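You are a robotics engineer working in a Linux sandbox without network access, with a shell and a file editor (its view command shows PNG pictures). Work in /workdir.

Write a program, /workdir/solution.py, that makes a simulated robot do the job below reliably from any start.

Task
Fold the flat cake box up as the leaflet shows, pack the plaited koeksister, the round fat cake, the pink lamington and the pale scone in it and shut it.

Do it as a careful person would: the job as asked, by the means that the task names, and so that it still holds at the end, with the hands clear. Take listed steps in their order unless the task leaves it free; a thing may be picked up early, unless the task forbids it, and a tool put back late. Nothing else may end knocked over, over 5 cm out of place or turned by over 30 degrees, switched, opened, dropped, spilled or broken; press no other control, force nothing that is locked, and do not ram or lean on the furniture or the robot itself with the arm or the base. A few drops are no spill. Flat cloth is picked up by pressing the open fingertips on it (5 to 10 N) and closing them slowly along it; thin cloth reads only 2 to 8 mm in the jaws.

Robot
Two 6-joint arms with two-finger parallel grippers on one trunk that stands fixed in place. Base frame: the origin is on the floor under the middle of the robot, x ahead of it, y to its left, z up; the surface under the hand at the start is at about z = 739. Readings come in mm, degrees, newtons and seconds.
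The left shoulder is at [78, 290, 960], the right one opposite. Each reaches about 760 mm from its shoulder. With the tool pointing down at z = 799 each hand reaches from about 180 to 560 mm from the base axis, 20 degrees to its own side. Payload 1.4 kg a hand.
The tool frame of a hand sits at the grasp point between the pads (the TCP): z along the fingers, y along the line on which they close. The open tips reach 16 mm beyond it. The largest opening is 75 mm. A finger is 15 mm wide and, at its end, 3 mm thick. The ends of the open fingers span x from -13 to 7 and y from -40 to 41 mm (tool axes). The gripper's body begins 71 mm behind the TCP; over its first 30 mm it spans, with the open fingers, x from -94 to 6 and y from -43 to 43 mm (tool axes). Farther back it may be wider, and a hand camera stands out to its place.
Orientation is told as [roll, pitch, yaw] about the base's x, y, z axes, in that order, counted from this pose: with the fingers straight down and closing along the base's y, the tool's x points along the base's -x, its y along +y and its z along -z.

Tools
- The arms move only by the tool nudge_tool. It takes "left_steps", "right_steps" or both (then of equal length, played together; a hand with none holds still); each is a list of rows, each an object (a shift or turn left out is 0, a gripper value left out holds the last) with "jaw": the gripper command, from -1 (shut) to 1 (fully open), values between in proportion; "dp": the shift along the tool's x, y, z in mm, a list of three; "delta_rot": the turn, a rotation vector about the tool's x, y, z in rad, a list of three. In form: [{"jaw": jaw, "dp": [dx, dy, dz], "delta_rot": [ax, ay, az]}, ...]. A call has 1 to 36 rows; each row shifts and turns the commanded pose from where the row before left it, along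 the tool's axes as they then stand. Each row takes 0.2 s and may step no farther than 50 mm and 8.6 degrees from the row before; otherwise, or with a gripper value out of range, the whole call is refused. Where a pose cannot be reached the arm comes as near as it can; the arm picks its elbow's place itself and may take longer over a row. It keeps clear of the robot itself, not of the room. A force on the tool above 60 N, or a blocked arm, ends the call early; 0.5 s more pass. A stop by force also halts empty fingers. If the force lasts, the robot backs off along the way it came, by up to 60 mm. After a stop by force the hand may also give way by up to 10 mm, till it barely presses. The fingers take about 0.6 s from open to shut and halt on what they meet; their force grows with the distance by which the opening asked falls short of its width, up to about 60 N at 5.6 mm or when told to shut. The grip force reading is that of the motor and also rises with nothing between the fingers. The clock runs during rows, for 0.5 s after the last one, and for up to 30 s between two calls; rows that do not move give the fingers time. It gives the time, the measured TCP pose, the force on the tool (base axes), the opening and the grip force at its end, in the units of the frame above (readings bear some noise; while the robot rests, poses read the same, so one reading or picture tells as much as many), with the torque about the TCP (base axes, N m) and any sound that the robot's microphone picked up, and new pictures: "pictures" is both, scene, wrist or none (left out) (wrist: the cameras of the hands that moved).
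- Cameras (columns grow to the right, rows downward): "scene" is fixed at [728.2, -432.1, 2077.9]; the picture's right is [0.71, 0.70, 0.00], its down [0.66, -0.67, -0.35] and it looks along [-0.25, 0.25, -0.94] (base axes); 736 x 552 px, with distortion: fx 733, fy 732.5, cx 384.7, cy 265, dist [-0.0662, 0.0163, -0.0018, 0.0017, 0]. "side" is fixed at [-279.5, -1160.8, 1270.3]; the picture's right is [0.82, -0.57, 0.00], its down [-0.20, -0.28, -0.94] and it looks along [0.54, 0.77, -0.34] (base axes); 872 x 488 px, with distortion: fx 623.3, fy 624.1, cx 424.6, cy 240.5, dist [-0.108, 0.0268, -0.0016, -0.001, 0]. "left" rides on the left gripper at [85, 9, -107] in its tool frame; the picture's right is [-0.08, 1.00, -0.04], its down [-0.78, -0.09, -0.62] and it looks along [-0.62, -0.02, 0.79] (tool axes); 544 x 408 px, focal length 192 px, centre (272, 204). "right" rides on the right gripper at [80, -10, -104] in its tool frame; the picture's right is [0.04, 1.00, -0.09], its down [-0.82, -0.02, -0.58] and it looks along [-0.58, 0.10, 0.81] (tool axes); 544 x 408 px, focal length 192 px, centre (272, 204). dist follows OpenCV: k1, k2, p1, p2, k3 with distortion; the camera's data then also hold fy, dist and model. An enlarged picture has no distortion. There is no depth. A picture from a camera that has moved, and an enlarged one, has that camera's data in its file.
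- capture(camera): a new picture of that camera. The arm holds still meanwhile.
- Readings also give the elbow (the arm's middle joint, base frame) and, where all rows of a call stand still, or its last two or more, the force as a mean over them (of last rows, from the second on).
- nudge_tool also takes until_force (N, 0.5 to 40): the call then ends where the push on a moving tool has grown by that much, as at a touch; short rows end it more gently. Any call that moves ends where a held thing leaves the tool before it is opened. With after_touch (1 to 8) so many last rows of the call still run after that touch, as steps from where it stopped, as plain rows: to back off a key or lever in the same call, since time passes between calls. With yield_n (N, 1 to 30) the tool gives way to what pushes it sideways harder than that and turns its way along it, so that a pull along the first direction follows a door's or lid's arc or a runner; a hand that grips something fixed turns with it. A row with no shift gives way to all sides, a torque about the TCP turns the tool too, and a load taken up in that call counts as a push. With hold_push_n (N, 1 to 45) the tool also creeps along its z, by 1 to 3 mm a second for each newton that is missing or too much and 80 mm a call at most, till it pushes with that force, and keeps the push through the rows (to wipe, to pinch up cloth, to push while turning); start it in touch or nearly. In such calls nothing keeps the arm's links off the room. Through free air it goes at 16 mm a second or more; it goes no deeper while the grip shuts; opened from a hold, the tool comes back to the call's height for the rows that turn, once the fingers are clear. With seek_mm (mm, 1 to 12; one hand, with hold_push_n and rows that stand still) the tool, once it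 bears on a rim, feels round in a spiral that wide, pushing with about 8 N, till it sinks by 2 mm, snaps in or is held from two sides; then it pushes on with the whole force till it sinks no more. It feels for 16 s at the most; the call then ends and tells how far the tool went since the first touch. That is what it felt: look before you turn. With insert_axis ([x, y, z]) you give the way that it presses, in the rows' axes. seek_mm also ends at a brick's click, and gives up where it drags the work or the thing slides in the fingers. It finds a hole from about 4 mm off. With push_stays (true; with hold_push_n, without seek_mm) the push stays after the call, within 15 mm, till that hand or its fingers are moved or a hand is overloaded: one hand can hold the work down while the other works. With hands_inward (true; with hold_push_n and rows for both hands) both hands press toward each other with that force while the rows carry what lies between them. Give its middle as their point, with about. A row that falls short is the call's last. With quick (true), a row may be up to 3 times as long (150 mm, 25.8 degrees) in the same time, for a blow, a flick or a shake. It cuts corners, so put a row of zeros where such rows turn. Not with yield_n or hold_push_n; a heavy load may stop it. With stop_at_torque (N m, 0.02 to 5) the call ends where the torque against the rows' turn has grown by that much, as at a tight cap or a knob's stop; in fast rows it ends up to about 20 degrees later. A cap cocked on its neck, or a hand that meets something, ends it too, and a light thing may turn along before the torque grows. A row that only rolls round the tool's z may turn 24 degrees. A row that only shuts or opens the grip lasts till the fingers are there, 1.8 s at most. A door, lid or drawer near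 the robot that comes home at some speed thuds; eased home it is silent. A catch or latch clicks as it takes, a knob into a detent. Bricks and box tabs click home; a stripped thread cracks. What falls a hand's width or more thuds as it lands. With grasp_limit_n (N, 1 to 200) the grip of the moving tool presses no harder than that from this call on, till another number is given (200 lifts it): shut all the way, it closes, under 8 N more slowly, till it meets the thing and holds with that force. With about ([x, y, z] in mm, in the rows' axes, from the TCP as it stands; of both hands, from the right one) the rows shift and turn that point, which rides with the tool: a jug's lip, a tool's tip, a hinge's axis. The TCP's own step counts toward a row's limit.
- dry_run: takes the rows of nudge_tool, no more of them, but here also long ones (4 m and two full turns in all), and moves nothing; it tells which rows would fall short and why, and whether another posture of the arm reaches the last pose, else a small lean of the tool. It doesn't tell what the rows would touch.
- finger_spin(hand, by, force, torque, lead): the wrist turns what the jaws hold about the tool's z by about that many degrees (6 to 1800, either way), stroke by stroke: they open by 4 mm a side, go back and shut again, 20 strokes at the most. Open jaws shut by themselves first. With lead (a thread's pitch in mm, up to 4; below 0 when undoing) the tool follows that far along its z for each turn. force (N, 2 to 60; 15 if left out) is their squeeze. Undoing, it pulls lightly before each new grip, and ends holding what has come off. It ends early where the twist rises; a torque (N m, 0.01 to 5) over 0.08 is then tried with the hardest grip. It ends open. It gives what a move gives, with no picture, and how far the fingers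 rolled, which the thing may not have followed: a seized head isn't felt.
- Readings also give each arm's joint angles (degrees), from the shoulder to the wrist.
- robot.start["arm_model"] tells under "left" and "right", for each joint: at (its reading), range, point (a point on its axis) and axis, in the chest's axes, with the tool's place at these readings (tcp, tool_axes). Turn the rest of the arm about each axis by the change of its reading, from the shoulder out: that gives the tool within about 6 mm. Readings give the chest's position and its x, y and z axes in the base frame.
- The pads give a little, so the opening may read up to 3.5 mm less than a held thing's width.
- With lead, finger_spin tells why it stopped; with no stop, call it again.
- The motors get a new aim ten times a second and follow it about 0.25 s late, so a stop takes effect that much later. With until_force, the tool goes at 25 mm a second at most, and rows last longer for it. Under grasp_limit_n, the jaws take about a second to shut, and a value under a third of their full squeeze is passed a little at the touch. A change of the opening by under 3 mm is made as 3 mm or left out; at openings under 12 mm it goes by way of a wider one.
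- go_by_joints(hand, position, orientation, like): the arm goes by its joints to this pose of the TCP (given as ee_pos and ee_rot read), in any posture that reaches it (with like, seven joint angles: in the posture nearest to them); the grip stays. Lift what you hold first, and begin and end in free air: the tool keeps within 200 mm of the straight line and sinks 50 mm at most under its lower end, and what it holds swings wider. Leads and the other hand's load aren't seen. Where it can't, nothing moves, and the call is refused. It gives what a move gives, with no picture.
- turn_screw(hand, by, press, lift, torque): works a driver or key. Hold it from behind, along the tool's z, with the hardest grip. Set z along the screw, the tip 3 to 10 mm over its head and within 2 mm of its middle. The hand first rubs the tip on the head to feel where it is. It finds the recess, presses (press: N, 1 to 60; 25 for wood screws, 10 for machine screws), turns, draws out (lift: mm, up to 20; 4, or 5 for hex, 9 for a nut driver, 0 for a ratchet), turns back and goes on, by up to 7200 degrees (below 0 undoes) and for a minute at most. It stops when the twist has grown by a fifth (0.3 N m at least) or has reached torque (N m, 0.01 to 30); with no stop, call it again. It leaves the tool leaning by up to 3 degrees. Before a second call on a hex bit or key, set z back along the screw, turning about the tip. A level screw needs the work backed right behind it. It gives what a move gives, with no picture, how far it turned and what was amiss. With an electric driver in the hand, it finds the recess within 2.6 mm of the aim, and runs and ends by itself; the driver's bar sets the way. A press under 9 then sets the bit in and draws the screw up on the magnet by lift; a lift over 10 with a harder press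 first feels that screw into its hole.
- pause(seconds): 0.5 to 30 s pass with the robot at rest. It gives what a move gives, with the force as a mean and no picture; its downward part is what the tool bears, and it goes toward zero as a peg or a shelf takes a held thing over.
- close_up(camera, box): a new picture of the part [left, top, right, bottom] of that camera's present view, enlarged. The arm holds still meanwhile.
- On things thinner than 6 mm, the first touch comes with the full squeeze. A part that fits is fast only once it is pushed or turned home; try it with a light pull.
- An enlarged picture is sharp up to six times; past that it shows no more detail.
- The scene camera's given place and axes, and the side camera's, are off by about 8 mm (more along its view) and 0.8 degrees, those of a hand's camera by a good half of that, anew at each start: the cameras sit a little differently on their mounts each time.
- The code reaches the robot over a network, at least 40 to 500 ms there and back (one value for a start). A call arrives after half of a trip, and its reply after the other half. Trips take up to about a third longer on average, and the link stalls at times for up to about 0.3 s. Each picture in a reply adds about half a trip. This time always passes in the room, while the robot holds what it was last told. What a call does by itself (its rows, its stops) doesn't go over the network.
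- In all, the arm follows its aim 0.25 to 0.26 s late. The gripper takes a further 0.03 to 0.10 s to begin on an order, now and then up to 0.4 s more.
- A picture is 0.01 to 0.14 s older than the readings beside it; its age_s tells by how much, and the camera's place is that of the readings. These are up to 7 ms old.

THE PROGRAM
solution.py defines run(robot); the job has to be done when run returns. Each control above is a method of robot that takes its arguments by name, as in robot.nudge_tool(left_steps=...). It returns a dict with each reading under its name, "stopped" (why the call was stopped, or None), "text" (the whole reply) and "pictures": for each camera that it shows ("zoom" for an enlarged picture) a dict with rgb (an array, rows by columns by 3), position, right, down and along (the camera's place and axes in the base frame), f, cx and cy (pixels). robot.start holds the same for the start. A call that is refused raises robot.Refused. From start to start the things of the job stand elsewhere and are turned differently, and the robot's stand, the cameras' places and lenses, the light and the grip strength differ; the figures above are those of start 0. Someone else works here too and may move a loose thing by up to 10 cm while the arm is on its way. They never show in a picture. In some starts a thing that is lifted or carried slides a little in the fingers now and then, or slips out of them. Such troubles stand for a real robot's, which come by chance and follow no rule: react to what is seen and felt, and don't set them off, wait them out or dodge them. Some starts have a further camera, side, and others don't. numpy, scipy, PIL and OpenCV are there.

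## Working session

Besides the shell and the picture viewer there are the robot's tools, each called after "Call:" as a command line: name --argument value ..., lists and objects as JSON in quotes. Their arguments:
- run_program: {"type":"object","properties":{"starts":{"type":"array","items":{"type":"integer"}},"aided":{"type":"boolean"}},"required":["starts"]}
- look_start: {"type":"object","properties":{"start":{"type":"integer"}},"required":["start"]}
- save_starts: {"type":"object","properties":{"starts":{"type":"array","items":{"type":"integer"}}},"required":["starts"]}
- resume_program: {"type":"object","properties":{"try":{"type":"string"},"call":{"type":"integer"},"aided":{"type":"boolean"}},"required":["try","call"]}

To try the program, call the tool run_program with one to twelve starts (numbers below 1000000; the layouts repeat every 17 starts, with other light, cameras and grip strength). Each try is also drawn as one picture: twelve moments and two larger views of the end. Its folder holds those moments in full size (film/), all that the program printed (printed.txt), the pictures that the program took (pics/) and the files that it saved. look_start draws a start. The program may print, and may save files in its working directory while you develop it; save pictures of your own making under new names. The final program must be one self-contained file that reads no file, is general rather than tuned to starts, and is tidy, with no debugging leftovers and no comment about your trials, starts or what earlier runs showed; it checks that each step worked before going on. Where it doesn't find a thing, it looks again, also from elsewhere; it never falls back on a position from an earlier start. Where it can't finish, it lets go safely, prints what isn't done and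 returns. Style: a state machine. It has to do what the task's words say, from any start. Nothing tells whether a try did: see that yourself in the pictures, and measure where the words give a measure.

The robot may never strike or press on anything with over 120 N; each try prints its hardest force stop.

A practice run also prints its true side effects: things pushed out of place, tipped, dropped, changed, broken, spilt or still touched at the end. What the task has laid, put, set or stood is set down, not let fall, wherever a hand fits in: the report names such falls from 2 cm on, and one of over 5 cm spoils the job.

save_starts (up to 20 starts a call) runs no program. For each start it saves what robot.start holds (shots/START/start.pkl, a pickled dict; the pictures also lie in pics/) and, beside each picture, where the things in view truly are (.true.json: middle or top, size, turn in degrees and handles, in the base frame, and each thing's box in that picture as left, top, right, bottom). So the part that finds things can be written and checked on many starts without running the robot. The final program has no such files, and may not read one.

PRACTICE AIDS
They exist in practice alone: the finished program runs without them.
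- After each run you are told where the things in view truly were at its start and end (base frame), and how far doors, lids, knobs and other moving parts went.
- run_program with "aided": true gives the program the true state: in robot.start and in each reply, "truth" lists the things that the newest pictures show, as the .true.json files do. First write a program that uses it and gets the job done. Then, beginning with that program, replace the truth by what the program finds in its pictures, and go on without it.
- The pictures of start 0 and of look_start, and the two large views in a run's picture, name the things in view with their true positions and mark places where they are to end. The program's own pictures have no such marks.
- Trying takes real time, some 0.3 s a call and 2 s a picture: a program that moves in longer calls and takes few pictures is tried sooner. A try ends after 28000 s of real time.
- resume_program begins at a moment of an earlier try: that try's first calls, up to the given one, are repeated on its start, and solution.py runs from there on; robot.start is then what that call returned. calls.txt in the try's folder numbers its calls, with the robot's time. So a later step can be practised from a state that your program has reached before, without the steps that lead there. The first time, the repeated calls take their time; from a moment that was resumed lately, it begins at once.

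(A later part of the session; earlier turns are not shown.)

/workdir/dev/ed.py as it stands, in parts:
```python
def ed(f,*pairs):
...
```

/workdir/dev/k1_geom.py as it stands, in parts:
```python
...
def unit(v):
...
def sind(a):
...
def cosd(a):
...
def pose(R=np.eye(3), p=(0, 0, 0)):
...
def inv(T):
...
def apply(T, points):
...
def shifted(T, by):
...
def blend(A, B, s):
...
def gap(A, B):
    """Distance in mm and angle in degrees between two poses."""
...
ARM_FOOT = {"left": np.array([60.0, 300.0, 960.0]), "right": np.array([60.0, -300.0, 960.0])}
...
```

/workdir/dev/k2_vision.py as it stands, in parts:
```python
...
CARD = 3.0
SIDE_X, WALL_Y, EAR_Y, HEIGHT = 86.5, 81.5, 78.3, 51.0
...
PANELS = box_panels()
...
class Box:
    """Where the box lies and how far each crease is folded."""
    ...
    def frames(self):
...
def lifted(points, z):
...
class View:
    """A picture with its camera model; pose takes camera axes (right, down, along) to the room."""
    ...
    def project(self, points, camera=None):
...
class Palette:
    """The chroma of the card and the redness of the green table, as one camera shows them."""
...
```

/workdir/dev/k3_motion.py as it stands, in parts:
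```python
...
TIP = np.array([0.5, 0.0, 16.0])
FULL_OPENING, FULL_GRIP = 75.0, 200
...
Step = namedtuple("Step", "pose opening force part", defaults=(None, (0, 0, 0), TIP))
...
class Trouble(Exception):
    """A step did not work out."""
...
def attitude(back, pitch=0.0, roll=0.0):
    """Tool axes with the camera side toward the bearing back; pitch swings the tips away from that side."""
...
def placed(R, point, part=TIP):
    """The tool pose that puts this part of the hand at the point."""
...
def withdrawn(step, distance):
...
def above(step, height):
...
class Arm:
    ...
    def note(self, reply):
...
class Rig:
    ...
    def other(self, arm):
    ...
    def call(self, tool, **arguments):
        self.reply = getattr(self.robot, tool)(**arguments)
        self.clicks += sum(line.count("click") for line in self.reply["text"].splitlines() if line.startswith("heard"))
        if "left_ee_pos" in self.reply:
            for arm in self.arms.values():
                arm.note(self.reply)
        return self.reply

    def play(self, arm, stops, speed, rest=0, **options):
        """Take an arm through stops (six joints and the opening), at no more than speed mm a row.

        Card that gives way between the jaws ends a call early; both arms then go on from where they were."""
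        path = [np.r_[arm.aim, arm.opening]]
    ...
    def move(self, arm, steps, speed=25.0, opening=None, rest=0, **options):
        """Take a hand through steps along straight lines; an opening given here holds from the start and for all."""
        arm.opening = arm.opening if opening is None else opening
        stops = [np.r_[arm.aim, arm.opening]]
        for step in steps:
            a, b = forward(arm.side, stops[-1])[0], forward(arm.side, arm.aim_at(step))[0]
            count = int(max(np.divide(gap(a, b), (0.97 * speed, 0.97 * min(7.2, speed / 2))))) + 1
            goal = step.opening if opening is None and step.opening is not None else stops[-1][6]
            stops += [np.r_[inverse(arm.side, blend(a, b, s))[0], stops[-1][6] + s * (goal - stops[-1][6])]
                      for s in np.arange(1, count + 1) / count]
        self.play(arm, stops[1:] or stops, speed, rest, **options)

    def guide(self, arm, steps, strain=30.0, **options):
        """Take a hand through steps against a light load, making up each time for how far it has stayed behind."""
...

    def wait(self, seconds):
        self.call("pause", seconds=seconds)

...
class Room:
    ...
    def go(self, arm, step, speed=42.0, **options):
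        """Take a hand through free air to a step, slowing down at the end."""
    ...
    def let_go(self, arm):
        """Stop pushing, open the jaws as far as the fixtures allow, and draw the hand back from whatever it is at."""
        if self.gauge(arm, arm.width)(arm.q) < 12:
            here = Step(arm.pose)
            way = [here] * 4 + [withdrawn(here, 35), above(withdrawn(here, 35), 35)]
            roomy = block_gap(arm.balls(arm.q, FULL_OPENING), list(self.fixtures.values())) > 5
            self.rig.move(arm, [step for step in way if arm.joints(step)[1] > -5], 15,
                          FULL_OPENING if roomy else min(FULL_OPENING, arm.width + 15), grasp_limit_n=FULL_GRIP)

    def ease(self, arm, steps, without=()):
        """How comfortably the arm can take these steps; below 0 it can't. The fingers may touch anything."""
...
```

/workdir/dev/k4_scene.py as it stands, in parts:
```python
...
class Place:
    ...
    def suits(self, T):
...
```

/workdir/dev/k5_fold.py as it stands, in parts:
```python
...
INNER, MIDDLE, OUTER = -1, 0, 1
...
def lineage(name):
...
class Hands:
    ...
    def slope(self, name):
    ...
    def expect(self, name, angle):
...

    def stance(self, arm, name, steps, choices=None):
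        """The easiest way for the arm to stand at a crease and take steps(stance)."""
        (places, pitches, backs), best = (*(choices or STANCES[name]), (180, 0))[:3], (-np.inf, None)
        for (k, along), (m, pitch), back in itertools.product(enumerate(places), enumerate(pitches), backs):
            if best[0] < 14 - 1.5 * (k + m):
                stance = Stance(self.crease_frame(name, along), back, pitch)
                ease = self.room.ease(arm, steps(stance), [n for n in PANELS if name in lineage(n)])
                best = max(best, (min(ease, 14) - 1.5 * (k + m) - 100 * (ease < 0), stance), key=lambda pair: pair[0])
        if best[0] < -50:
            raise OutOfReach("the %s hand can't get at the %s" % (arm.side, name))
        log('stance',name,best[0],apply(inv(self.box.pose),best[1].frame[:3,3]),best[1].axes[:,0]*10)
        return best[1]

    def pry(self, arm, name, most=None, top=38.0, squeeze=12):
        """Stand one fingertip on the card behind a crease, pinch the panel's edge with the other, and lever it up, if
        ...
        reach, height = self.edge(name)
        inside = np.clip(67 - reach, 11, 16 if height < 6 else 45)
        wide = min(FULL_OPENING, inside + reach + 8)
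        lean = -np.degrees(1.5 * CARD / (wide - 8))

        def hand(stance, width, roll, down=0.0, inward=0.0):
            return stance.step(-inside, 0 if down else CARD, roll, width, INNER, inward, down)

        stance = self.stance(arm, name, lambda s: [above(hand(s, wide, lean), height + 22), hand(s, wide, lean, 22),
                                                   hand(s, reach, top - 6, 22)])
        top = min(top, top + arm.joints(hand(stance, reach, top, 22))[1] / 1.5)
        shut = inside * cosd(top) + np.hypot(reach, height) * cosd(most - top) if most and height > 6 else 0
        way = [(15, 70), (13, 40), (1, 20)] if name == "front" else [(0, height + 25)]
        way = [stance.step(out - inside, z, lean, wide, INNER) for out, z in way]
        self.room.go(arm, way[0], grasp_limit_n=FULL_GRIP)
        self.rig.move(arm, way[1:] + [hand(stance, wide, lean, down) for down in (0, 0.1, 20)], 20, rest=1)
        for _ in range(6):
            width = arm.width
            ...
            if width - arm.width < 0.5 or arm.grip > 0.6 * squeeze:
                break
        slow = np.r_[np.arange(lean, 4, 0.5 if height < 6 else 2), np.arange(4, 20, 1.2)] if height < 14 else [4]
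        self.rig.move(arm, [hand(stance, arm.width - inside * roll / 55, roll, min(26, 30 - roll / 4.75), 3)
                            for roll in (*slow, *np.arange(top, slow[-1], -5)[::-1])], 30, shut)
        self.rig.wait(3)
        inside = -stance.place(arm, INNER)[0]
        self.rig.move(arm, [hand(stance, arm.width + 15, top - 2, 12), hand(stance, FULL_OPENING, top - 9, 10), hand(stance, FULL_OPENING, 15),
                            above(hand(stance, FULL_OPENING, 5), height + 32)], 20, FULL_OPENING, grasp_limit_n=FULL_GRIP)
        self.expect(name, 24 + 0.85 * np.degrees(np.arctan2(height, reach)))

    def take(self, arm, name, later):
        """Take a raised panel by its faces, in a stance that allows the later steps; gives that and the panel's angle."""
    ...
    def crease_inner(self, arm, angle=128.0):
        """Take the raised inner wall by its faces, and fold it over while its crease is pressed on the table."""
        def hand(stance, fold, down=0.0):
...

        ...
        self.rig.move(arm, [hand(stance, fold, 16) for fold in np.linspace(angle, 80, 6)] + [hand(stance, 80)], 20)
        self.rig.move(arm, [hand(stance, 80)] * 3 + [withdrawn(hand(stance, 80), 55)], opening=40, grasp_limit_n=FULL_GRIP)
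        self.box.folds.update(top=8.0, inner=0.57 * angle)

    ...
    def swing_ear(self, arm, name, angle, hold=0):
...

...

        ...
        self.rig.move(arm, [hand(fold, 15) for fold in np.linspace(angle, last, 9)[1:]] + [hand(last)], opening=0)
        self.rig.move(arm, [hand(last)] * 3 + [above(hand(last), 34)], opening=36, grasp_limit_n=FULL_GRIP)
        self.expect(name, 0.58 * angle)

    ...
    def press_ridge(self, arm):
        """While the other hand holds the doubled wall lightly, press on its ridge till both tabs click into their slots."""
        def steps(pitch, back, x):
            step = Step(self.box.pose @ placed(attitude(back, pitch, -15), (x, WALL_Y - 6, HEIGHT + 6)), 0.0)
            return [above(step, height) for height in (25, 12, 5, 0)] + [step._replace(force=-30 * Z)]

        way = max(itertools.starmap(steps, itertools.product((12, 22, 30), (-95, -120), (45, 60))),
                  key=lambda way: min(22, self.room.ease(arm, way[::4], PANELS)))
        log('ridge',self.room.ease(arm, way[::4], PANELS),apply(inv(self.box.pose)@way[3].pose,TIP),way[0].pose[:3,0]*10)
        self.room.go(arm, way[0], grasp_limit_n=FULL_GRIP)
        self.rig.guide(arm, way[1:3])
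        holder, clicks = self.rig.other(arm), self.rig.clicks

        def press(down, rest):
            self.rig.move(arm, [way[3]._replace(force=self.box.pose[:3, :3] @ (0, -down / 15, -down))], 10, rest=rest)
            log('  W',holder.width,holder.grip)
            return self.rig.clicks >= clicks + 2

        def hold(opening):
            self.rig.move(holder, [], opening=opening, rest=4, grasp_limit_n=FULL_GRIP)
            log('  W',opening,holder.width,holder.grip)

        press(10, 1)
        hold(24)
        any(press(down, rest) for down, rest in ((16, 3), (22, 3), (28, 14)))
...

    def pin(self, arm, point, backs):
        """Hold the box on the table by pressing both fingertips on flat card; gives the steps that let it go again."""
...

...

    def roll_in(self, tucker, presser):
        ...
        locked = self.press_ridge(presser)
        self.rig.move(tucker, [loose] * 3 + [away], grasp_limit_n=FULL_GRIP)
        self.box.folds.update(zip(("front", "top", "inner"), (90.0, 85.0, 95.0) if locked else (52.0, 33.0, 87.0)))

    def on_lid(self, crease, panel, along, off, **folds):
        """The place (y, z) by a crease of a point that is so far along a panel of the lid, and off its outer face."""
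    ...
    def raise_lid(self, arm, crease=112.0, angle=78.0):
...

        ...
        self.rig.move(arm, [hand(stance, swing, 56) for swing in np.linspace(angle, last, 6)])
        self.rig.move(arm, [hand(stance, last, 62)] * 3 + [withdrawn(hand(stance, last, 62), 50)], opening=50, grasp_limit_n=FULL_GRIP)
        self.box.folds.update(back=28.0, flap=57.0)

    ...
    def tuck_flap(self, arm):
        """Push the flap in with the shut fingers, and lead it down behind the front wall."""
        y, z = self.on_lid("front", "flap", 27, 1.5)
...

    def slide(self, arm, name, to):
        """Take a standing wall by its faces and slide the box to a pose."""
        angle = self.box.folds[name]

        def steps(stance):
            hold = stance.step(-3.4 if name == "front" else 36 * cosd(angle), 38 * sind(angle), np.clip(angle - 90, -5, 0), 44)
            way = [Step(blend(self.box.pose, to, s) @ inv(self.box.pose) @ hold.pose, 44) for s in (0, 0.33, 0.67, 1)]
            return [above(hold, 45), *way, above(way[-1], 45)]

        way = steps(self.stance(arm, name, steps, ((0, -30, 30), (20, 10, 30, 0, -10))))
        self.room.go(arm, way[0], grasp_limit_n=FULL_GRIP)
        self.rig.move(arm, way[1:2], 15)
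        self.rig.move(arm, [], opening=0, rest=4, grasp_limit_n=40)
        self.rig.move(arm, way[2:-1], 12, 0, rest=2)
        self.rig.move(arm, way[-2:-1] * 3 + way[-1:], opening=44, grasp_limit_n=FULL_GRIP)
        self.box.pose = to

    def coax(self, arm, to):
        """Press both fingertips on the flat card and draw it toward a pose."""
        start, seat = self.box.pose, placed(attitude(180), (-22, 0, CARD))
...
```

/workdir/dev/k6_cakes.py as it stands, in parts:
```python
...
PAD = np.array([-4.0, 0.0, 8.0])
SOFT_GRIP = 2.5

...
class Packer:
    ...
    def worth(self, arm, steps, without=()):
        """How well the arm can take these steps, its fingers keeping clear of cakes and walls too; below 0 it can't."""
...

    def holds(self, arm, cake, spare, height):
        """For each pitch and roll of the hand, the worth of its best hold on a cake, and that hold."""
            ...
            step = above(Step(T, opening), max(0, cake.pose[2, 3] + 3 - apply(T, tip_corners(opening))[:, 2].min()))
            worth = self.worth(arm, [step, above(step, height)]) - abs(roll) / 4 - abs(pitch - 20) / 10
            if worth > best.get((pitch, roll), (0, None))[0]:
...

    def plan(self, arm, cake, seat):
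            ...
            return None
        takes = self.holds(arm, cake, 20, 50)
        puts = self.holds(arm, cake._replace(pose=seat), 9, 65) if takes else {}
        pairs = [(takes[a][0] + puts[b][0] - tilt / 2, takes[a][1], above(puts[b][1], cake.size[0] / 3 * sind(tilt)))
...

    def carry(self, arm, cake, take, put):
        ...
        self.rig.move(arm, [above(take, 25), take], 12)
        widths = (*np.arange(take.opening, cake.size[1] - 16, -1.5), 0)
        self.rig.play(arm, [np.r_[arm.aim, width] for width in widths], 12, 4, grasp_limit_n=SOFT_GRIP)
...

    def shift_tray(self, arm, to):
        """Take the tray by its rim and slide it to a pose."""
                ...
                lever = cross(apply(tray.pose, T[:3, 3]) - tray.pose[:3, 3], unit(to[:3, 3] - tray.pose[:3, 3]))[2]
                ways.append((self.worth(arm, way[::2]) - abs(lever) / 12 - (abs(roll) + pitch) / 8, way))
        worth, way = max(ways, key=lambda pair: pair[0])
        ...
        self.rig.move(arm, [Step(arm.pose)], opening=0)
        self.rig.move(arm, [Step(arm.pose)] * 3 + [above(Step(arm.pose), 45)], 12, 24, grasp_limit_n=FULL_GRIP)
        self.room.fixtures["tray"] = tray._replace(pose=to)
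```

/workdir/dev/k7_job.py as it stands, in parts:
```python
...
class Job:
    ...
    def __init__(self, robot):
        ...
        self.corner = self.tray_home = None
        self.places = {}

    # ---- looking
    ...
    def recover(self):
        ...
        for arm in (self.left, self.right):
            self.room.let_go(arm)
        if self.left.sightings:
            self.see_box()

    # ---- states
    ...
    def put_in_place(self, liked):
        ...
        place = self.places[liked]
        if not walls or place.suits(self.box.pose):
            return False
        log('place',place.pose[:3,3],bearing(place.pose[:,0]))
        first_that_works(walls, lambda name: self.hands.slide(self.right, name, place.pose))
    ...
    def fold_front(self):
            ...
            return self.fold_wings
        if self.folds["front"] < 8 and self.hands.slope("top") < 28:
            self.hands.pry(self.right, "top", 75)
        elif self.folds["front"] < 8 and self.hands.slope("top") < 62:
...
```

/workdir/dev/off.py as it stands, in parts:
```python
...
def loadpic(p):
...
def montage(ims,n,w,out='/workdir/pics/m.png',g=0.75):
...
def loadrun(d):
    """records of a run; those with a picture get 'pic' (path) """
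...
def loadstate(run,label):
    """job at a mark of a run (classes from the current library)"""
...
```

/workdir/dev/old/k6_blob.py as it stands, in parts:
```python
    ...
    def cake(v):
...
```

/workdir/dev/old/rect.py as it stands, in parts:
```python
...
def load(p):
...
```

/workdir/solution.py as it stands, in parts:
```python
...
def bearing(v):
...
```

```bash
cd /workdir; cat > /tmp/f2.py <<'E'
exec(open('/workdir/dev/off.py').read())
import re
for run in ('056:9','058:0','058:1','058:5'):
  R=loadrun(run)
  for i,r in enumerate(R):
    if r['kw'].get('grasp_limit_n',99)<4.9:
        side=min(r['arms'],key=lambda s:r['arms'][s]['pose'][2,3]);a=r['arms'][side]
        k,t=min(((k,v) for k,v in r['truth'].items() if re.search('lamin|koek|scone|fat',k)),key=lambda kv:np.linalg.norm(kv[1]['centre']-a['pose'][:3,3]))
        g=lambda r:(r['arms'][side]['width'],float(re.search(side+r'_grasp_force: (\S+)',r['text'])[1]))
        print(run,r['n'],r['kw']['grasp_limit_n'],k[-9:],t['size'],'dir',round((bearing(a['pose'][:3,1])-t.get('yaw',0))%180),[g(x) for x in R[i:i+4] if x['tool']=='nudge_tool'],round(r['t']-R[i-1]['t'],1))
E
python3 /tmp/f2.py; grep -n -B2 -A3 'SOFT_GRIP' runs/056_start9/solution.py | tail -12
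```

```text
056:9 508 3.5  fat cake [49.0, 49.0, 27.0] dir 47 [(41.8, 3.0), (41.8, 3.1), (41.8, 2.9), (41.8, 3.5)] 3.8
056:9 527 3.5 ale scone [53.0, 53.0, 26.0] dir 33 [(47.0, 3.5), (47.1, 3.8), (47.1, 3.6), (47.1, 3.6)] 4.0
056:9 546 3.5 lamington [46.0, 40.0, 27.0] dir 91 [(34.2, 5.1), (34.2, 3.7), (34.2, 4.7), (34.2, 4.6)] 3.7
056:9 577 3.5 oeksister [89.0, 31.0, 22.0] dir 91 [(20.5, 6.9), (21.6, 7.3), (21.4, 6.9), (21.4, 7.1)] 4.5
056:9 616 3.5  fat cake [49.0, 49.0, 27.0] dir 104 [(31.6, 2.7), (18.3, 0.1)] 3.4
058:0 484 2.5 ale scone [49.0, 49.0, 26.0] dir 115 [(44.8, 2.4), (44.8, 2.3), (44.8, 2.6), (44.8, 1.8)] 12.0
058:0 501 2.5  fat cake [57.0, 57.0, 30.0] dir 179 [(52.4, 2.1), (52.4, 2.5), (52.4, 2.7), (52.4, 2.6)] 6.7
058:0 518 2.5 lamington [49.0, 42.0, 29.0] dir 180 [(45.4, 2.5), (45.4, 1.8), (45.4, 1.4), (45.4, 2.0)] 6.8
058:0 534 2.5 oeksister [92.0, 32.0, 21.0] dir 93 [(31.3, 2.0), (31.3, 2.4), (31.3, 1.4), (31.3, 1.5)] 7.1
058:1 498 2.5 oeksister [91.0, 32.0, 20.0] dir 89 [(28.1, 4.2), (28.1, 4.6), (28.1, 4.5), (28.1, 4.0)] 7.2
058:1 531 2.5 ale scone [51.0, 51.0, 28.0] dir 129 [(47.5, 2.3), (47.5, 1.6), (47.5, 1.6), (47.5, 1.6)] 6.8
058:1 556 2.5 lamington [48.0, 42.0, 29.0] dir 179 [(41.9, 2.5), (41.9, 2.8), (41.9, 2.7)] 6.4
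058:1 572 2.5 lamington [48.0, 42.0, 29.0] dir 179 [(40.0, 0.2), (40.0, 1.6), (34.6, 5.2), (34.6, 5.3)] 5.0
058:1 574 2.5 lamington [48.0, 42.0, 29.0] dir 180 [(34.6, 5.2), (34.6, 5.3), (34.6, 5.1)] 3.3
058:1 590 2.5 lamington [48.0, 42.0, 29.0] dir 179 [(35.4, 3.6), (35.4, 3.5), (35.4, 3.9), (35.4, 4.0)] 6.8
058:1 607 2.5  fat cake [53.0, 53.0, 28.0] dir 79 [(43.2, 4.1), (43.2, 4.0), (43.2, 4.4), (43.2, 4.4)] 6.4
058:5 632 2.5 ale scone [47.0, 47.0, 26.0] dir 37 [(41.6, 2.9), (44.0, 1.5), (40.3, 4.2), (40.3, 4.3)] 5.3
058:5 634 2.5 ale scone [47.0, 47.0, 26.0] dir 37 [(40.3, 4.2), (40.3, 4.3), (40.3, 4.2), (40.3, 4.6)] 3.3
058:5 651 2.5 lamington [45.0, 39.0, 26.0] dir 1 [(43.0, 2.3), (43.0, 2.7), (43.0, 2.8), (43.0, 2.6)] 8.3
058:5 668 2.5 oeksister [94.0, 33.0, 20.0] dir 88 [(31.3, 1.9), (31.3, 1.7), (31.3, 2.3), (31.3, 2.1)] 7.6
058:5 685 2.5  fat cake [55.0, 55.0, 28.0] dir 61 [(50.4, 1.5), (50.4, 1.9), (50.4, 1.2), (50.4, 1.2)] 6.8
1352-PAD = np.array([-4.0, 0.0, 8.0])
1353:SOFT_GRIP = 3.5
1354-
1355-
1356-def cake_shape(kind):
--
1496-        take = Step(shifted(take.pose, shift / 2), take.opening)
1497-        self.rig.move(arm, [above(take, 25), take], 12)
1498:        self.rig.move(arm, [], opening=0, rest=9, grasp_limit_n=SOFT_GRIP)
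1499-        width = arm.width
1500-        for steps, speed in (([above(take, 20)], 8), ([above(take, 68)], 15), ([], 0), ([above(put, 12), put], 10)):
1501-            if arm.width < max(width - 6, cake.size[1] - 14):
```

```bash
cd /workdir; cat > /tmp/f2.py <<'E'
exec(open('/workdir/dev/off.py').read())
import re
for run in ('056:9','058:0','058:1','058:5','058:2','058:12','048:4'):
  R=loadrun(run);out={'left':[],'right':[]}
  for p,r in zip(R,R[1:]):
    for s in out:
        m=re.search(s+r'_grasp_force: (\S+)',r['text'])
        if m and r['kw'].get('grasp_limit_n')==200 and 20<r['arms'][s]['width']<p['arms'][s]['width']-2: out[s].append(float(m[1]))
  print(run,out)
E
python3 /tmp/f2.py; cat dev/ed.py dev/fake.py | head -70
```

```text
056:9 {'left': [0.0, 0.1, 0.1, 0.0, 0.0], 'right': [0.1, 0.0, 0.1, 0.1]}
058:0 {'left': [0.1, 0.2, 0.2, 0.0], 'right': [0.1, 0.0, 0.0, 0.0, 0.0, 0.0, 0.1, 0.1, 0.0, 0.1, 0.1]}
058:1 {'left': [0.1, 0.2, 0.0, 0.1, 0.1, 0.0, 0.0], 'right': [0.0, 0.2, 0.1, 0.2, 0.1, 0.0, 0.1, 0.1, 0.0, 0.1, 0.1, 0.0, 0.1, 0.1, 0.1]}
058:5 {'left': [0.1, 0.1], 'right': [0.1, 0.0, 0.1, 0.0, 0.0, 0.0, 0.0, 0.1, 0.1, 0.0, 0.0, 0.0]}
058:2 {'left': [], 'right': [0.1, 0.0, 0.1, 0.0, 0.0, 0.0, 0.0, 0.2, 0.0, 0.0, 0.0, 0.1]}
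058:12 {'left': [], 'right': [0.0, 0.1, 0.1, 0.0, 0.1, 0.0, 0.0, 0.1, 0.1, 0.0, 0.1, 0.1, 0.0]}
048:4 {'left': [], 'right': []}
def ed(f,*pairs):
    import glob
    p=glob.glob(f'/workdir/dev/{f}*.py')[0];s=open(p).read()
    for a,b in zip(pairs[::2],pairs[1::2]):
        if isinstance(a,tuple): i=s.index(a[0]);a=s[i:s.index(a[1],i+1) if a[1] else len(s)]
        assert s.count(a)==1,(s.count(a),a)
        s=s.replace(a,b)
    open(p,'w').write(s)
"""Offline smoke test: runs solution.py against a robot that tracks perfectly and touches nothing."""
import runpy,pickle,sys,numpy as np,glob,json,os,copy
from scipy.spatial.transform import Rotation as Ro
s=int(sys.argv[1]) if len(sys.argv)>1 else 4
class Robot:
    class Refused(Exception): pass
    lim=200
    def __init__(r):
        r.start=pickle.load(open(f'/workdir/shots/{s}/start.pkl','rb'));r.start['truth']=[t for f in glob.glob(f'/workdir/shots/{s}/pics/*.true.json') for t in json.load(open(f))['things']]
        r.s=dict(r.start);r.s.update(text='',stopped=None)
    def nudge_tool(r,**k):
        D=np.diag([-1.,1,-1]);r.s=dict(r.s);r.lim=k.get('grasp_limit_n',r.lim)
        for h in('left','right'):
            for row in k.get(h+'_steps',[]):
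                assert np.linalg.norm(row['dp'])<=50*(3 if k.get('quick') else 1) and np.degrees(np.linalg.norm(row['delta_rot']))<=8.6*(3 if k.get('quick') else 1),row
                R=Ro.from_euler('xyz',r.s[h+'_ee_rot'],degrees=True).as_matrix()@D
                r.s[h+'_ee_pos']=r.s[h+'_ee_pos']+R@row['dp'];r.s[h+'_ee_rot']=Ro.from_matrix(R@Ro.from_rotvec(row['delta_rot']).as_matrix()@D).as_euler('xyz',degrees=True)
                r.s[h+'_width']=(row['jaw']+1)*37.5 or 50*(r.lim==10);r.s['t']+=.2
        r.s['t']+=.7;return r.s
    def pause(r,seconds): r.s['t']+=seconds;return r.s
    def capture(r,camera): return r.s
    def close_up(r,camera,box): return dict(r.s,pictures={'zoom':r.s['pictures'][camera]})
os.makedirs('/tmp/fake',exist_ok=True);os.chdir('/tmp/fake')
g={'__name__':'sol'};exec(compile(open('/workdir/solution.py').read(),'/workdir/solution.py','exec'),g);rb=Robot()
if g.get('_STATE'):
    st=rb.start;rb.start={};g['restore'](rb)
    for h,a in g['job'].rig.arms.items():
        rb.s[h+'_ee_pos']=a.command[:3,3];rb.s[h+'_ee_rot']=Ro.from_matrix(a.command[:3,:3]@np.diag([-1.,1,-1])).as_euler('xyz',degrees=True)
    rb.s['truth']=list(g['_TRUTH'].values());rb.start=rb.s
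g['run'](rb)
```

```bash
cd /workdir; cat > /tmp/e.py <<'E'
exec(open('/workdir/dev/ed.py').read())
ed('k5',
'''        stance = self.stance(arm, name, lambda s: [above(hand(s, wide, lean), height + 22), hand(s, wide, lean, 22),
''','''        press = 33 if height < 14 else 26
        stance = self.stance(arm, name, lambda s: [above(hand(s, wide, lean), height + 22), hand(s, wide, lean, press),
''',
'''        self.rig.move(arm, [hand(stance, arm.width - inside * roll / 55, roll, min(26, 30 - roll / 4.75), 3)
''','''        self.rig.move(arm, [hand(stance, arm.width - inside * roll / 55, roll, np.interp(roll, (14, 38), (press, 22)), 3)
''',
('''        self.rig.move(arm, [hand(stance, arm.width + 15, top - 2, 12)''','''        self.expect(name, 24'''),
'''        self.rig.move(arm, [hand(stance, arm.width + more, top - 1, 16 - more / 2) for more in (4, 8, 13)]
                      + [hand(stance, width, roll, 8) for width, roll in np.linspace((arm.width + 13, top), (FULL_OPENING, 20), 6)[1:]]
                      + [hand(stance, FULL_OPENING, 15), above(hand(stance, FULL_OPENING, 5), height + 32)], 20)
''',
'''withdrawn(hand(stance, 80), 55)], opening=40, grasp_limit_n=FULL_GRIP)''','''withdrawn(hand(stance, 80), 55)], opening=40)''',
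'''above(hand(last), 34)], opening=36, grasp_limit_n=FULL_GRIP)''','''above(hand(last), 34)], opening=36)''',
''' 62), 50)], opening=50, grasp_limit_n=FULL_GRIP)''',''' 62), 50)], opening=50)''',
('''        def steps(pitch, back, x):''','''    def pin(self'''),
'''        def steps(pitch, back, x):
            step = Step(self.box.pose @ placed(attitude(back, pitch, -15), (x, WALL_Y - 4.5, HEIGHT + 1)), 0.0)
            return [above(step, height) for height in (30, 16, 9, 4, 0)] + [step._replace(force=-down * Z) for down in (10, 18, 24, 29, 34)]

        way = max(itertools.starmap(steps, itertools.product((5, 12, 22, 30), (-95, -120), (45, 60))),
                  key=lambda way: min(15, self.room.ease(arm, way[::4], PANELS)))
        log('ridge',self.room.ease(arm, way[::4], PANELS),apply(inv(self.box.pose)@way[4].pose,TIP),way[0].pose[:3,0]*10)
        holder, clicks = self.rig.other(arm), self.rig.clicks
        loose, snug = holder.width + 7, holder.width + 1.1
        self.rig.move(holder, [], opening=loose, rest=4)
        self.rig.move(holder, [], opening=snug, rest=4, grasp_limit_n=FULL_GRIP)
        self.room.go(arm, way[0], grasp_limit_n=FULL_GRIP)
        self.rig.guide(arm, way[1:5])
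        for step in way[5:]:
            self.rig.move(arm, [step], 10, rest=4)
            if self.rig.clicks >= clicks + 2 or apply(inv(self.box.pose) @ arm.pose, TIP)[2] < HEIGHT - 10:
                break
        self.rig.move(holder, [], opening=loose, rest=12)
        self.rig.move(arm, [Step(arm.pose), way[0]], 15)
        return self.rig.clicks > clicks

''',
'''[loose] * 3 + [away], grasp_limit_n=FULL_GRIP)''','''[loose] * 3 + [away])''',
('''        """Push the flap in with the shut fingers''','''    def slide'''),
'''        """Push the flap in with one fingertip and the lid down with the other, till the flap is behind the front wall."""
        def fork(stance, y, z):
            return stance.step(y, z, -40, 32, OUTER)

        y, z = self.on_lid("front", "flap", 27, 0)
        stance = self.stance(arm, "front", lambda s: [fork(s, y + 20, z + 24), fork(s, -14, 58)], ((0,), (20, 30, 40)), PANELS)
        self.room.go(arm, fork(stance, y + 20, z + 24), grasp_limit_n=FULL_GRIP)
        way = [(y + 5, z + 6), *np.linspace((y, z), (-16, 84), 5)[1:], (-16.5, 80), (-16, 73), (-15, 65), (-14, 58)]
        self.rig.guide(arm, [fork(stance, *place) for place in way], 45)
        return [fork(stance, *place) for place in ((-9, 58), (-3, 58), (5, 60), (35, 75))]

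''',
'''    def stance(self, arm, name, steps, choices=None):''','''    def stance(self, arm, name, steps, choices=None, moving=None):''',
'''steps(stance), [n for n in PANELS if name in lineage(n)])''','''steps(stance), moving or [n for n in PANELS if name in lineage(n)])''',
('''        angle = self.box.folds[name]

        def steps(stance):''','''        way = steps(self'''),
'''        angle = self.box.folds[name]
        held = np.clip(angle, 85, 90)

        def steps(stance):
            hold, carried = (stance.step(-3.4 if name == "front" else 36 * cosd(fold), 38 * sind(angle), held - 90, 44)
                             for fold in (angle, held))
            way = [Step(blend(self.box.pose, to, s) @ inv(self.box.pose) @ carried.pose, 44) for s in (0.33, 0.67, 1)]
            return [above(hold, 45), hold, *way, above(way[-1], 45)]

''',
'''way[-1:], opening=44, grasp_limit_n=FULL_GRIP)''','''way[-1:], opening=44)''',
('''
    def coax''',''),'')
ed('k3',
'''        arm.opening = arm.opening if opening is None else opening
        stops = [np.r_[arm.aim, arm.opening]]
''','''        if opening is not None:
            arm.opening = opening
        elif steps and (steps[0].opening or 0) > arm.width:
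            arm.opening = arm.width
        stops = [np.r_[arm.aim, arm.opening]]
''',
'''    def wait(self, seconds):''','''    def settle(self, arm):
        """After a stop by force the motors may aim elsewhere than was thought; have them aim at where the hand is."""
        self.call("go_by_joints", hand=arm.side, position=list(self.reply[arm.side + "_ee_pos"]),
                  orientation=list(self.reply[arm.side + "_ee_rot"]), like=list(self.reply[arm.side + "_joint angles"]))

    def wait(self, seconds):''')
ed('k3',
('''        self.call("go_by_joints"''','''    def wait'''),
'''        here, q = arm.reading, arm.q
        place = {key: list(self.reply[arm.side + name]) for key, name in
                 (("position", "_ee_pos"), ("orientation", "_ee_rot"), ("like", "_joint angles"))}
        self.call("go_by_joints", hand=arm.side, **place)
        arm.command, arm.aim, arm.lead = here, q, np.zeros(6)

''',
'''        self.reply = getattr(self.robot, tool)(**arguments)
        self.clicks += sum(line.count("click") for line in self.reply["text"].splitlines() if line.startswith("heard"))
        if "left_ee_pos" in self.reply:
            for arm in self.arms.values():
                arm.note(self.reply)
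        return self.reply
''','''        try:
            reply = getattr(self.robot, tool)(**arguments)
        except self.robot.Refused as refusal:
            raise Trouble("%s was refused: %s" % (tool, refusal)) from refusal
        self.clicks += sum(line.count("click") for line in reply["text"].splitlines() if line.startswith("heard"))
        if "left_ee_pos" in reply:
            self.reply = reply
            for arm in self.arms.values():
                arm.note(reply)
        return reply
''',
'''min(FULL_OPENING, arm.width + 15), grasp_limit_n=FULL_GRIP)''','''min(FULL_OPENING, arm.width + 15))''')
ed('k6',
'SOFT_GRIP = 2.5','SOFT_GRIP = 1.5',
'''    def holds(self, arm, cake, spare, height):''','''    @staticmethod
    def aloft(arm, hold):
        """Where the arm lifts a cake to from a hold, high enough to pass over the box's walls."""
        return Step(shifted(hold.pose, 70 * Z + 12 * unit((ARM_FOOT[arm.side] - hold.pose[:3, 3]) * (1, 1, 0))))

    def holds(self, arm, cake, spare):''',
'''[step, above(step, height)])''','''[step, above(step, 50), self.aloft(arm, step)])''',
'''self.holds(arm, cake, 20, 50)''','''self.holds(arm, cake, 20)''','''seat), 9, 65)''','''seat), 9)''',
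('''        widths = (*np.arange(take.opening''','''    def shift_tray'''),
'''        while arm.grip < SOFT_GRIP and arm.opening > 0.7 * cake.size[1]:
            self.rig.move(arm, [], opening=arm.opening - 3.1, rest=2)
        try:
            self.check_grip(arm, cake)
            self.rig.move(arm, [above(take, 20)], 8, arm.opening)
            self.rig.move(arm, [above(take, 50), self.aloft(arm, take)], 15, arm.opening)
            self.check_grip(arm, cake)
            self.room.go(arm, self.aloft(arm, put), 24)
        except Trouble:
            if arm.grip > SOFT_GRIP / 3 and gap(arm.pose, take.pose)[0] < 85:
                self.set_down(arm, take)
            raise
        self.check_grip(arm, cake)
        self.set_down(arm, put)

    @staticmethod
    def check_grip(arm, cake):
        if arm.grip < SOFT_GRIP / 3:
            raise Trouble("the %s isn't in the fingers" % cake.kind)

    def set_down(self, arm, hold):
        self.rig.move(arm, [above(hold, 50), above(hold, 12), hold], 10, arm.opening)
        self.rig.move(arm, [hold] * 4 + [above(hold, 50), self.aloft(arm, hold)], 12, min(FULL_OPENING, arm.width + 13))

''',
'''self.worth(arm, way[::2]) -''','''self.worth(arm, way[::2] + [above(step, 45) for step in way[::2]]) -''',
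'''45)], 12, 24, grasp_limit_n=FULL_GRIP)''','''45)], 12, 24)''')
ed('k7',
'''self.hands.slope("top") < 28:
            self.hands.pry(self.right, "top", 75)''','''self.hands.slope("top") < 24:
            self.hands.pry(self.right, "top", 88)''',
'''        if not walls or place.suits(self.box.pose):
            return False
''','''        self.slides = self.slides + 1 if walls and not place.suits(self.box.pose) and self.slides < 2 else 0
        if not self.slides:
            return False
''',
'''        self.places = {}
''','''        self.places, self.slides = {}, 0
''',
'''            self.room.let_go(arm)
''','''            self.room.let_go(arm)
            if gap(arm.reading, arm.command)[0] > 8:
                self.rig.settle(arm)
''')
E
python3 /tmp/e.py; grep -n "FULL_GRIP" dev/k*.py | grep -v "room.go" | cut -c1-170
cat > /tmp/f1.py <<'E'
exec(open('/workdir/dev/off.py').read())
job=loadstate('058:0','learn_left');H=job.hands;arm=job.right
for k in list(job.room.fixtures):
    if k!='wall': del job.room.fixtures[k]
class Done(Exception): pass
def log(*a):
    if a[0]=='stance': raise Done(a[2])
for name,P in (('near side',(412,-240)),('far side',(412,-240)),('top',(412,-240)),('front',(412,-240)),('near wing',(402,-135)),('far wing',(402,-135)),('flap',(402,-135))):
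  out=[]
  for dx,dy in ((-25,0),(0,0),(30,0),(-20,-90),(0,50)):
    job.box.pose=arm.foot@pose(p=(P[0]+dx,P[1]+dy,739));job.box.pose[:3,:3]=np.eye(3)
    for k in job.box.folds: job.box.folds[k]=0
    if name=='front': job.box.folds['inner']=74
    try: H.pry(arm,name)
    except Done as d: out.append(round(d.args[0]))
    except OutOfReach: out.append(None)
  print(name,out)
job.box.pose=arm.foot@pose(p=(432,-260,739));job.box.folds.update(inner=26,top=1)
try: H.crease_inner(arm)
except Done as d: print(H.slope('top'),d)
E
python3 /tmp/f1.py
```

```text
dev/k3_motion.py:7:FULL_OPENING, FULL_GRIP = 75.0, 200
dev/k5_fold.py:225:        self.rig.move(holder, [], opening=snug, rest=4, grasp_limit_n=FULL_GRIP)
near side [None, 10, 14, -5, 11]
far side [14, 14, 14, 14, 14]
top [14, 14, 14, 14, 14]
front [14, 14, 14, 13, 14]
near wing [2, 11, 14, 11, 11]
far wing [14, 14, 14, 14, 14]
flap [14, 14, 14, 14, 14]
24.038068897575247 14.0
```

```bash
cd /workdir; cat > /tmp/e.py <<'E'
exec(open('/workdir/dev/ed.py').read())
ed('k5',
'''        press = 33 if height < 14 else 26
''','',
'hand(s, wide, lean, press),','hand(s, wide, lean, 24),',
'''        shut = inside * cosd(top)''','''        press = max([24] + [down for down in (28, 33) if height < 14 and self.room.ease(arm, [hand(stance, wide, lean, down)], PANELS) > 0])
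        shut = inside * cosd(top)''')
ed('k7','''            if gap(arm.reading, arm.command)[0] > 8:
                self.rig.settle(arm)
''','''            self.rig.settle(arm)
''')
E
python3 /tmp/e.py
cat > dev/mkset.py <<'E'
"""collects the looks of aided runs into dev/looks.pkl"""
exec(open('/workdir/dev/off.py').read())
S=[]
for d in sorted(glob.glob('/workdir/runs/*')):
    n=os.path.basename(d)
    if int(n[:3])<48 or not os.path.exists(d+'/rec.pkl'): continue
    R=pickle.load(open(d+'/rec.pkl','rb'));fs=sorted((f[:-4] for f in glob.glob(d+'/pics/*.png')),key=lambda f:int(os.path.basename(f).split('_')[0]))
    rs=[r for r in R if r['tool'] in('capture','close_up')]
    for r,f in zip(rs[::-1],fs[::-1]): r['pic']=f
    k=0
    for i,r in enumerate(R):
        if 'look' in r:
            L=dict(r['look']);m=len(L['views']);L['pics']=[x.get('pic') for x in R[i-m+1:i+1]];L['run']=n;L['n']=r['n'];L['cams']=[x['kw']['camera'] for x in R[i-m+1:i+1]];L['arms']=r['arms']
            if all(L['pics']): S.append(L);k+=1
    print(n,k,end='; ')
pickle.dump(S,open('/workdir/dev/looks.pkl','wb'));print(len(S))
E
python3 dev/mkset.py; df -h /workdir | tail -1
```

```text
048_start1 4; 048_start4 2; 048_start9 30; 049_start9 2; 050_start9 1; 051_start9 1; 052_start9 6; 053_start9 3; 054_start9 1; 055_start9 14; 056_start9 19; 057_start0 24; 057_start1 19; 057_start12 28; 057_start2 14; 057_start5 26; 057_start8 23; 058_start0 38; 058_start1 46; 058_start12 18; 058_start2 36; 058_start5 42; 397
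/dev/vda        252G  2.6G   79G   4% /
```

```bash
cd /workdir; cat >> dev/off.py <<'E'
def looks(): return pickle.load(open('/workdir/dev/looks.pkl','rb'))
def views_of(L):
    out=[]
    for p,(T,c,t) in zip(L['pics'],L['views']):
        v=View(loadpic(p),Palette(c,t));v.pose=T;out.append(v)
    return out
def box_of(pf,z=None):
    b=Box(pf[0].copy());b.folds.update(pf[1])
    if z is not None: b.pose[2,3]=z
    return b
def overlay(v,b,col=(255,255,0),im=None):
    im=np.ascontiguousarray(v.rgb.copy()) if im is None else im
    for n,T in b.frames().items():
        cv2.polylines(im,[(v.project(apply(T,lifted(PANELS[n][3],CARD/2)))*16).round().astype(np.int32)],True,col,1,cv2.LINE_8,4)
    return im
AB={'near side':'nS','far side':'fS','near front ear':'nFE','far front ear':'fFE','near back ear':'nBE','far back ear':'fBE','front':'F','top':'T','inner':'I','back':'B','lid':'L','near wing':'nW','far wing':'fW','flap':'Fl'}
def fstr(f): return ' '.join(f'{AB[k]}{f[k]:.0f}' for k in AB if abs(f.get(k,0))>.9)
E
cat > /tmp/v.py <<'E'
exec(open('/workdir/dev/off.py').read())
S=[L for L in looks() if L['run']=='058_start0']
ims=[]
for k in (16,27):
    L=S[k];print(k,fstr(L['true'][1]),[AB[x] for x in AB if x not in L['fresh']]);V=views_of(L);print([v.rgb.shape for v in V],[v.focal for v in V])
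    ims+=[v.rgb for v in V]
montage(ims,3,560)
E
python3 /tmp/v.py
```

```text
16 nS92 fS91 nFE93 fFE90 nBE93 fBE90 I75 ['L', 'nW', 'fW', 'Fl']
[(550, 736, 3), (408, 544, 3), (408, 544, 3)] [array([1537.6, 1537.6]), array([252.9, 252.9]), array([750.4, 750.4])]
27 nS91 fS92 nFE90 fFE90 nBE93 fBE90 F90 T92 I87 nW82 fW98 ['fFE']
[(550, 736, 3), (408, 544, 3), (408, 544, 3)] [array([1704.5, 1704.5]), array([269.2, 269.2]), array([485.2, 485.2])]
```

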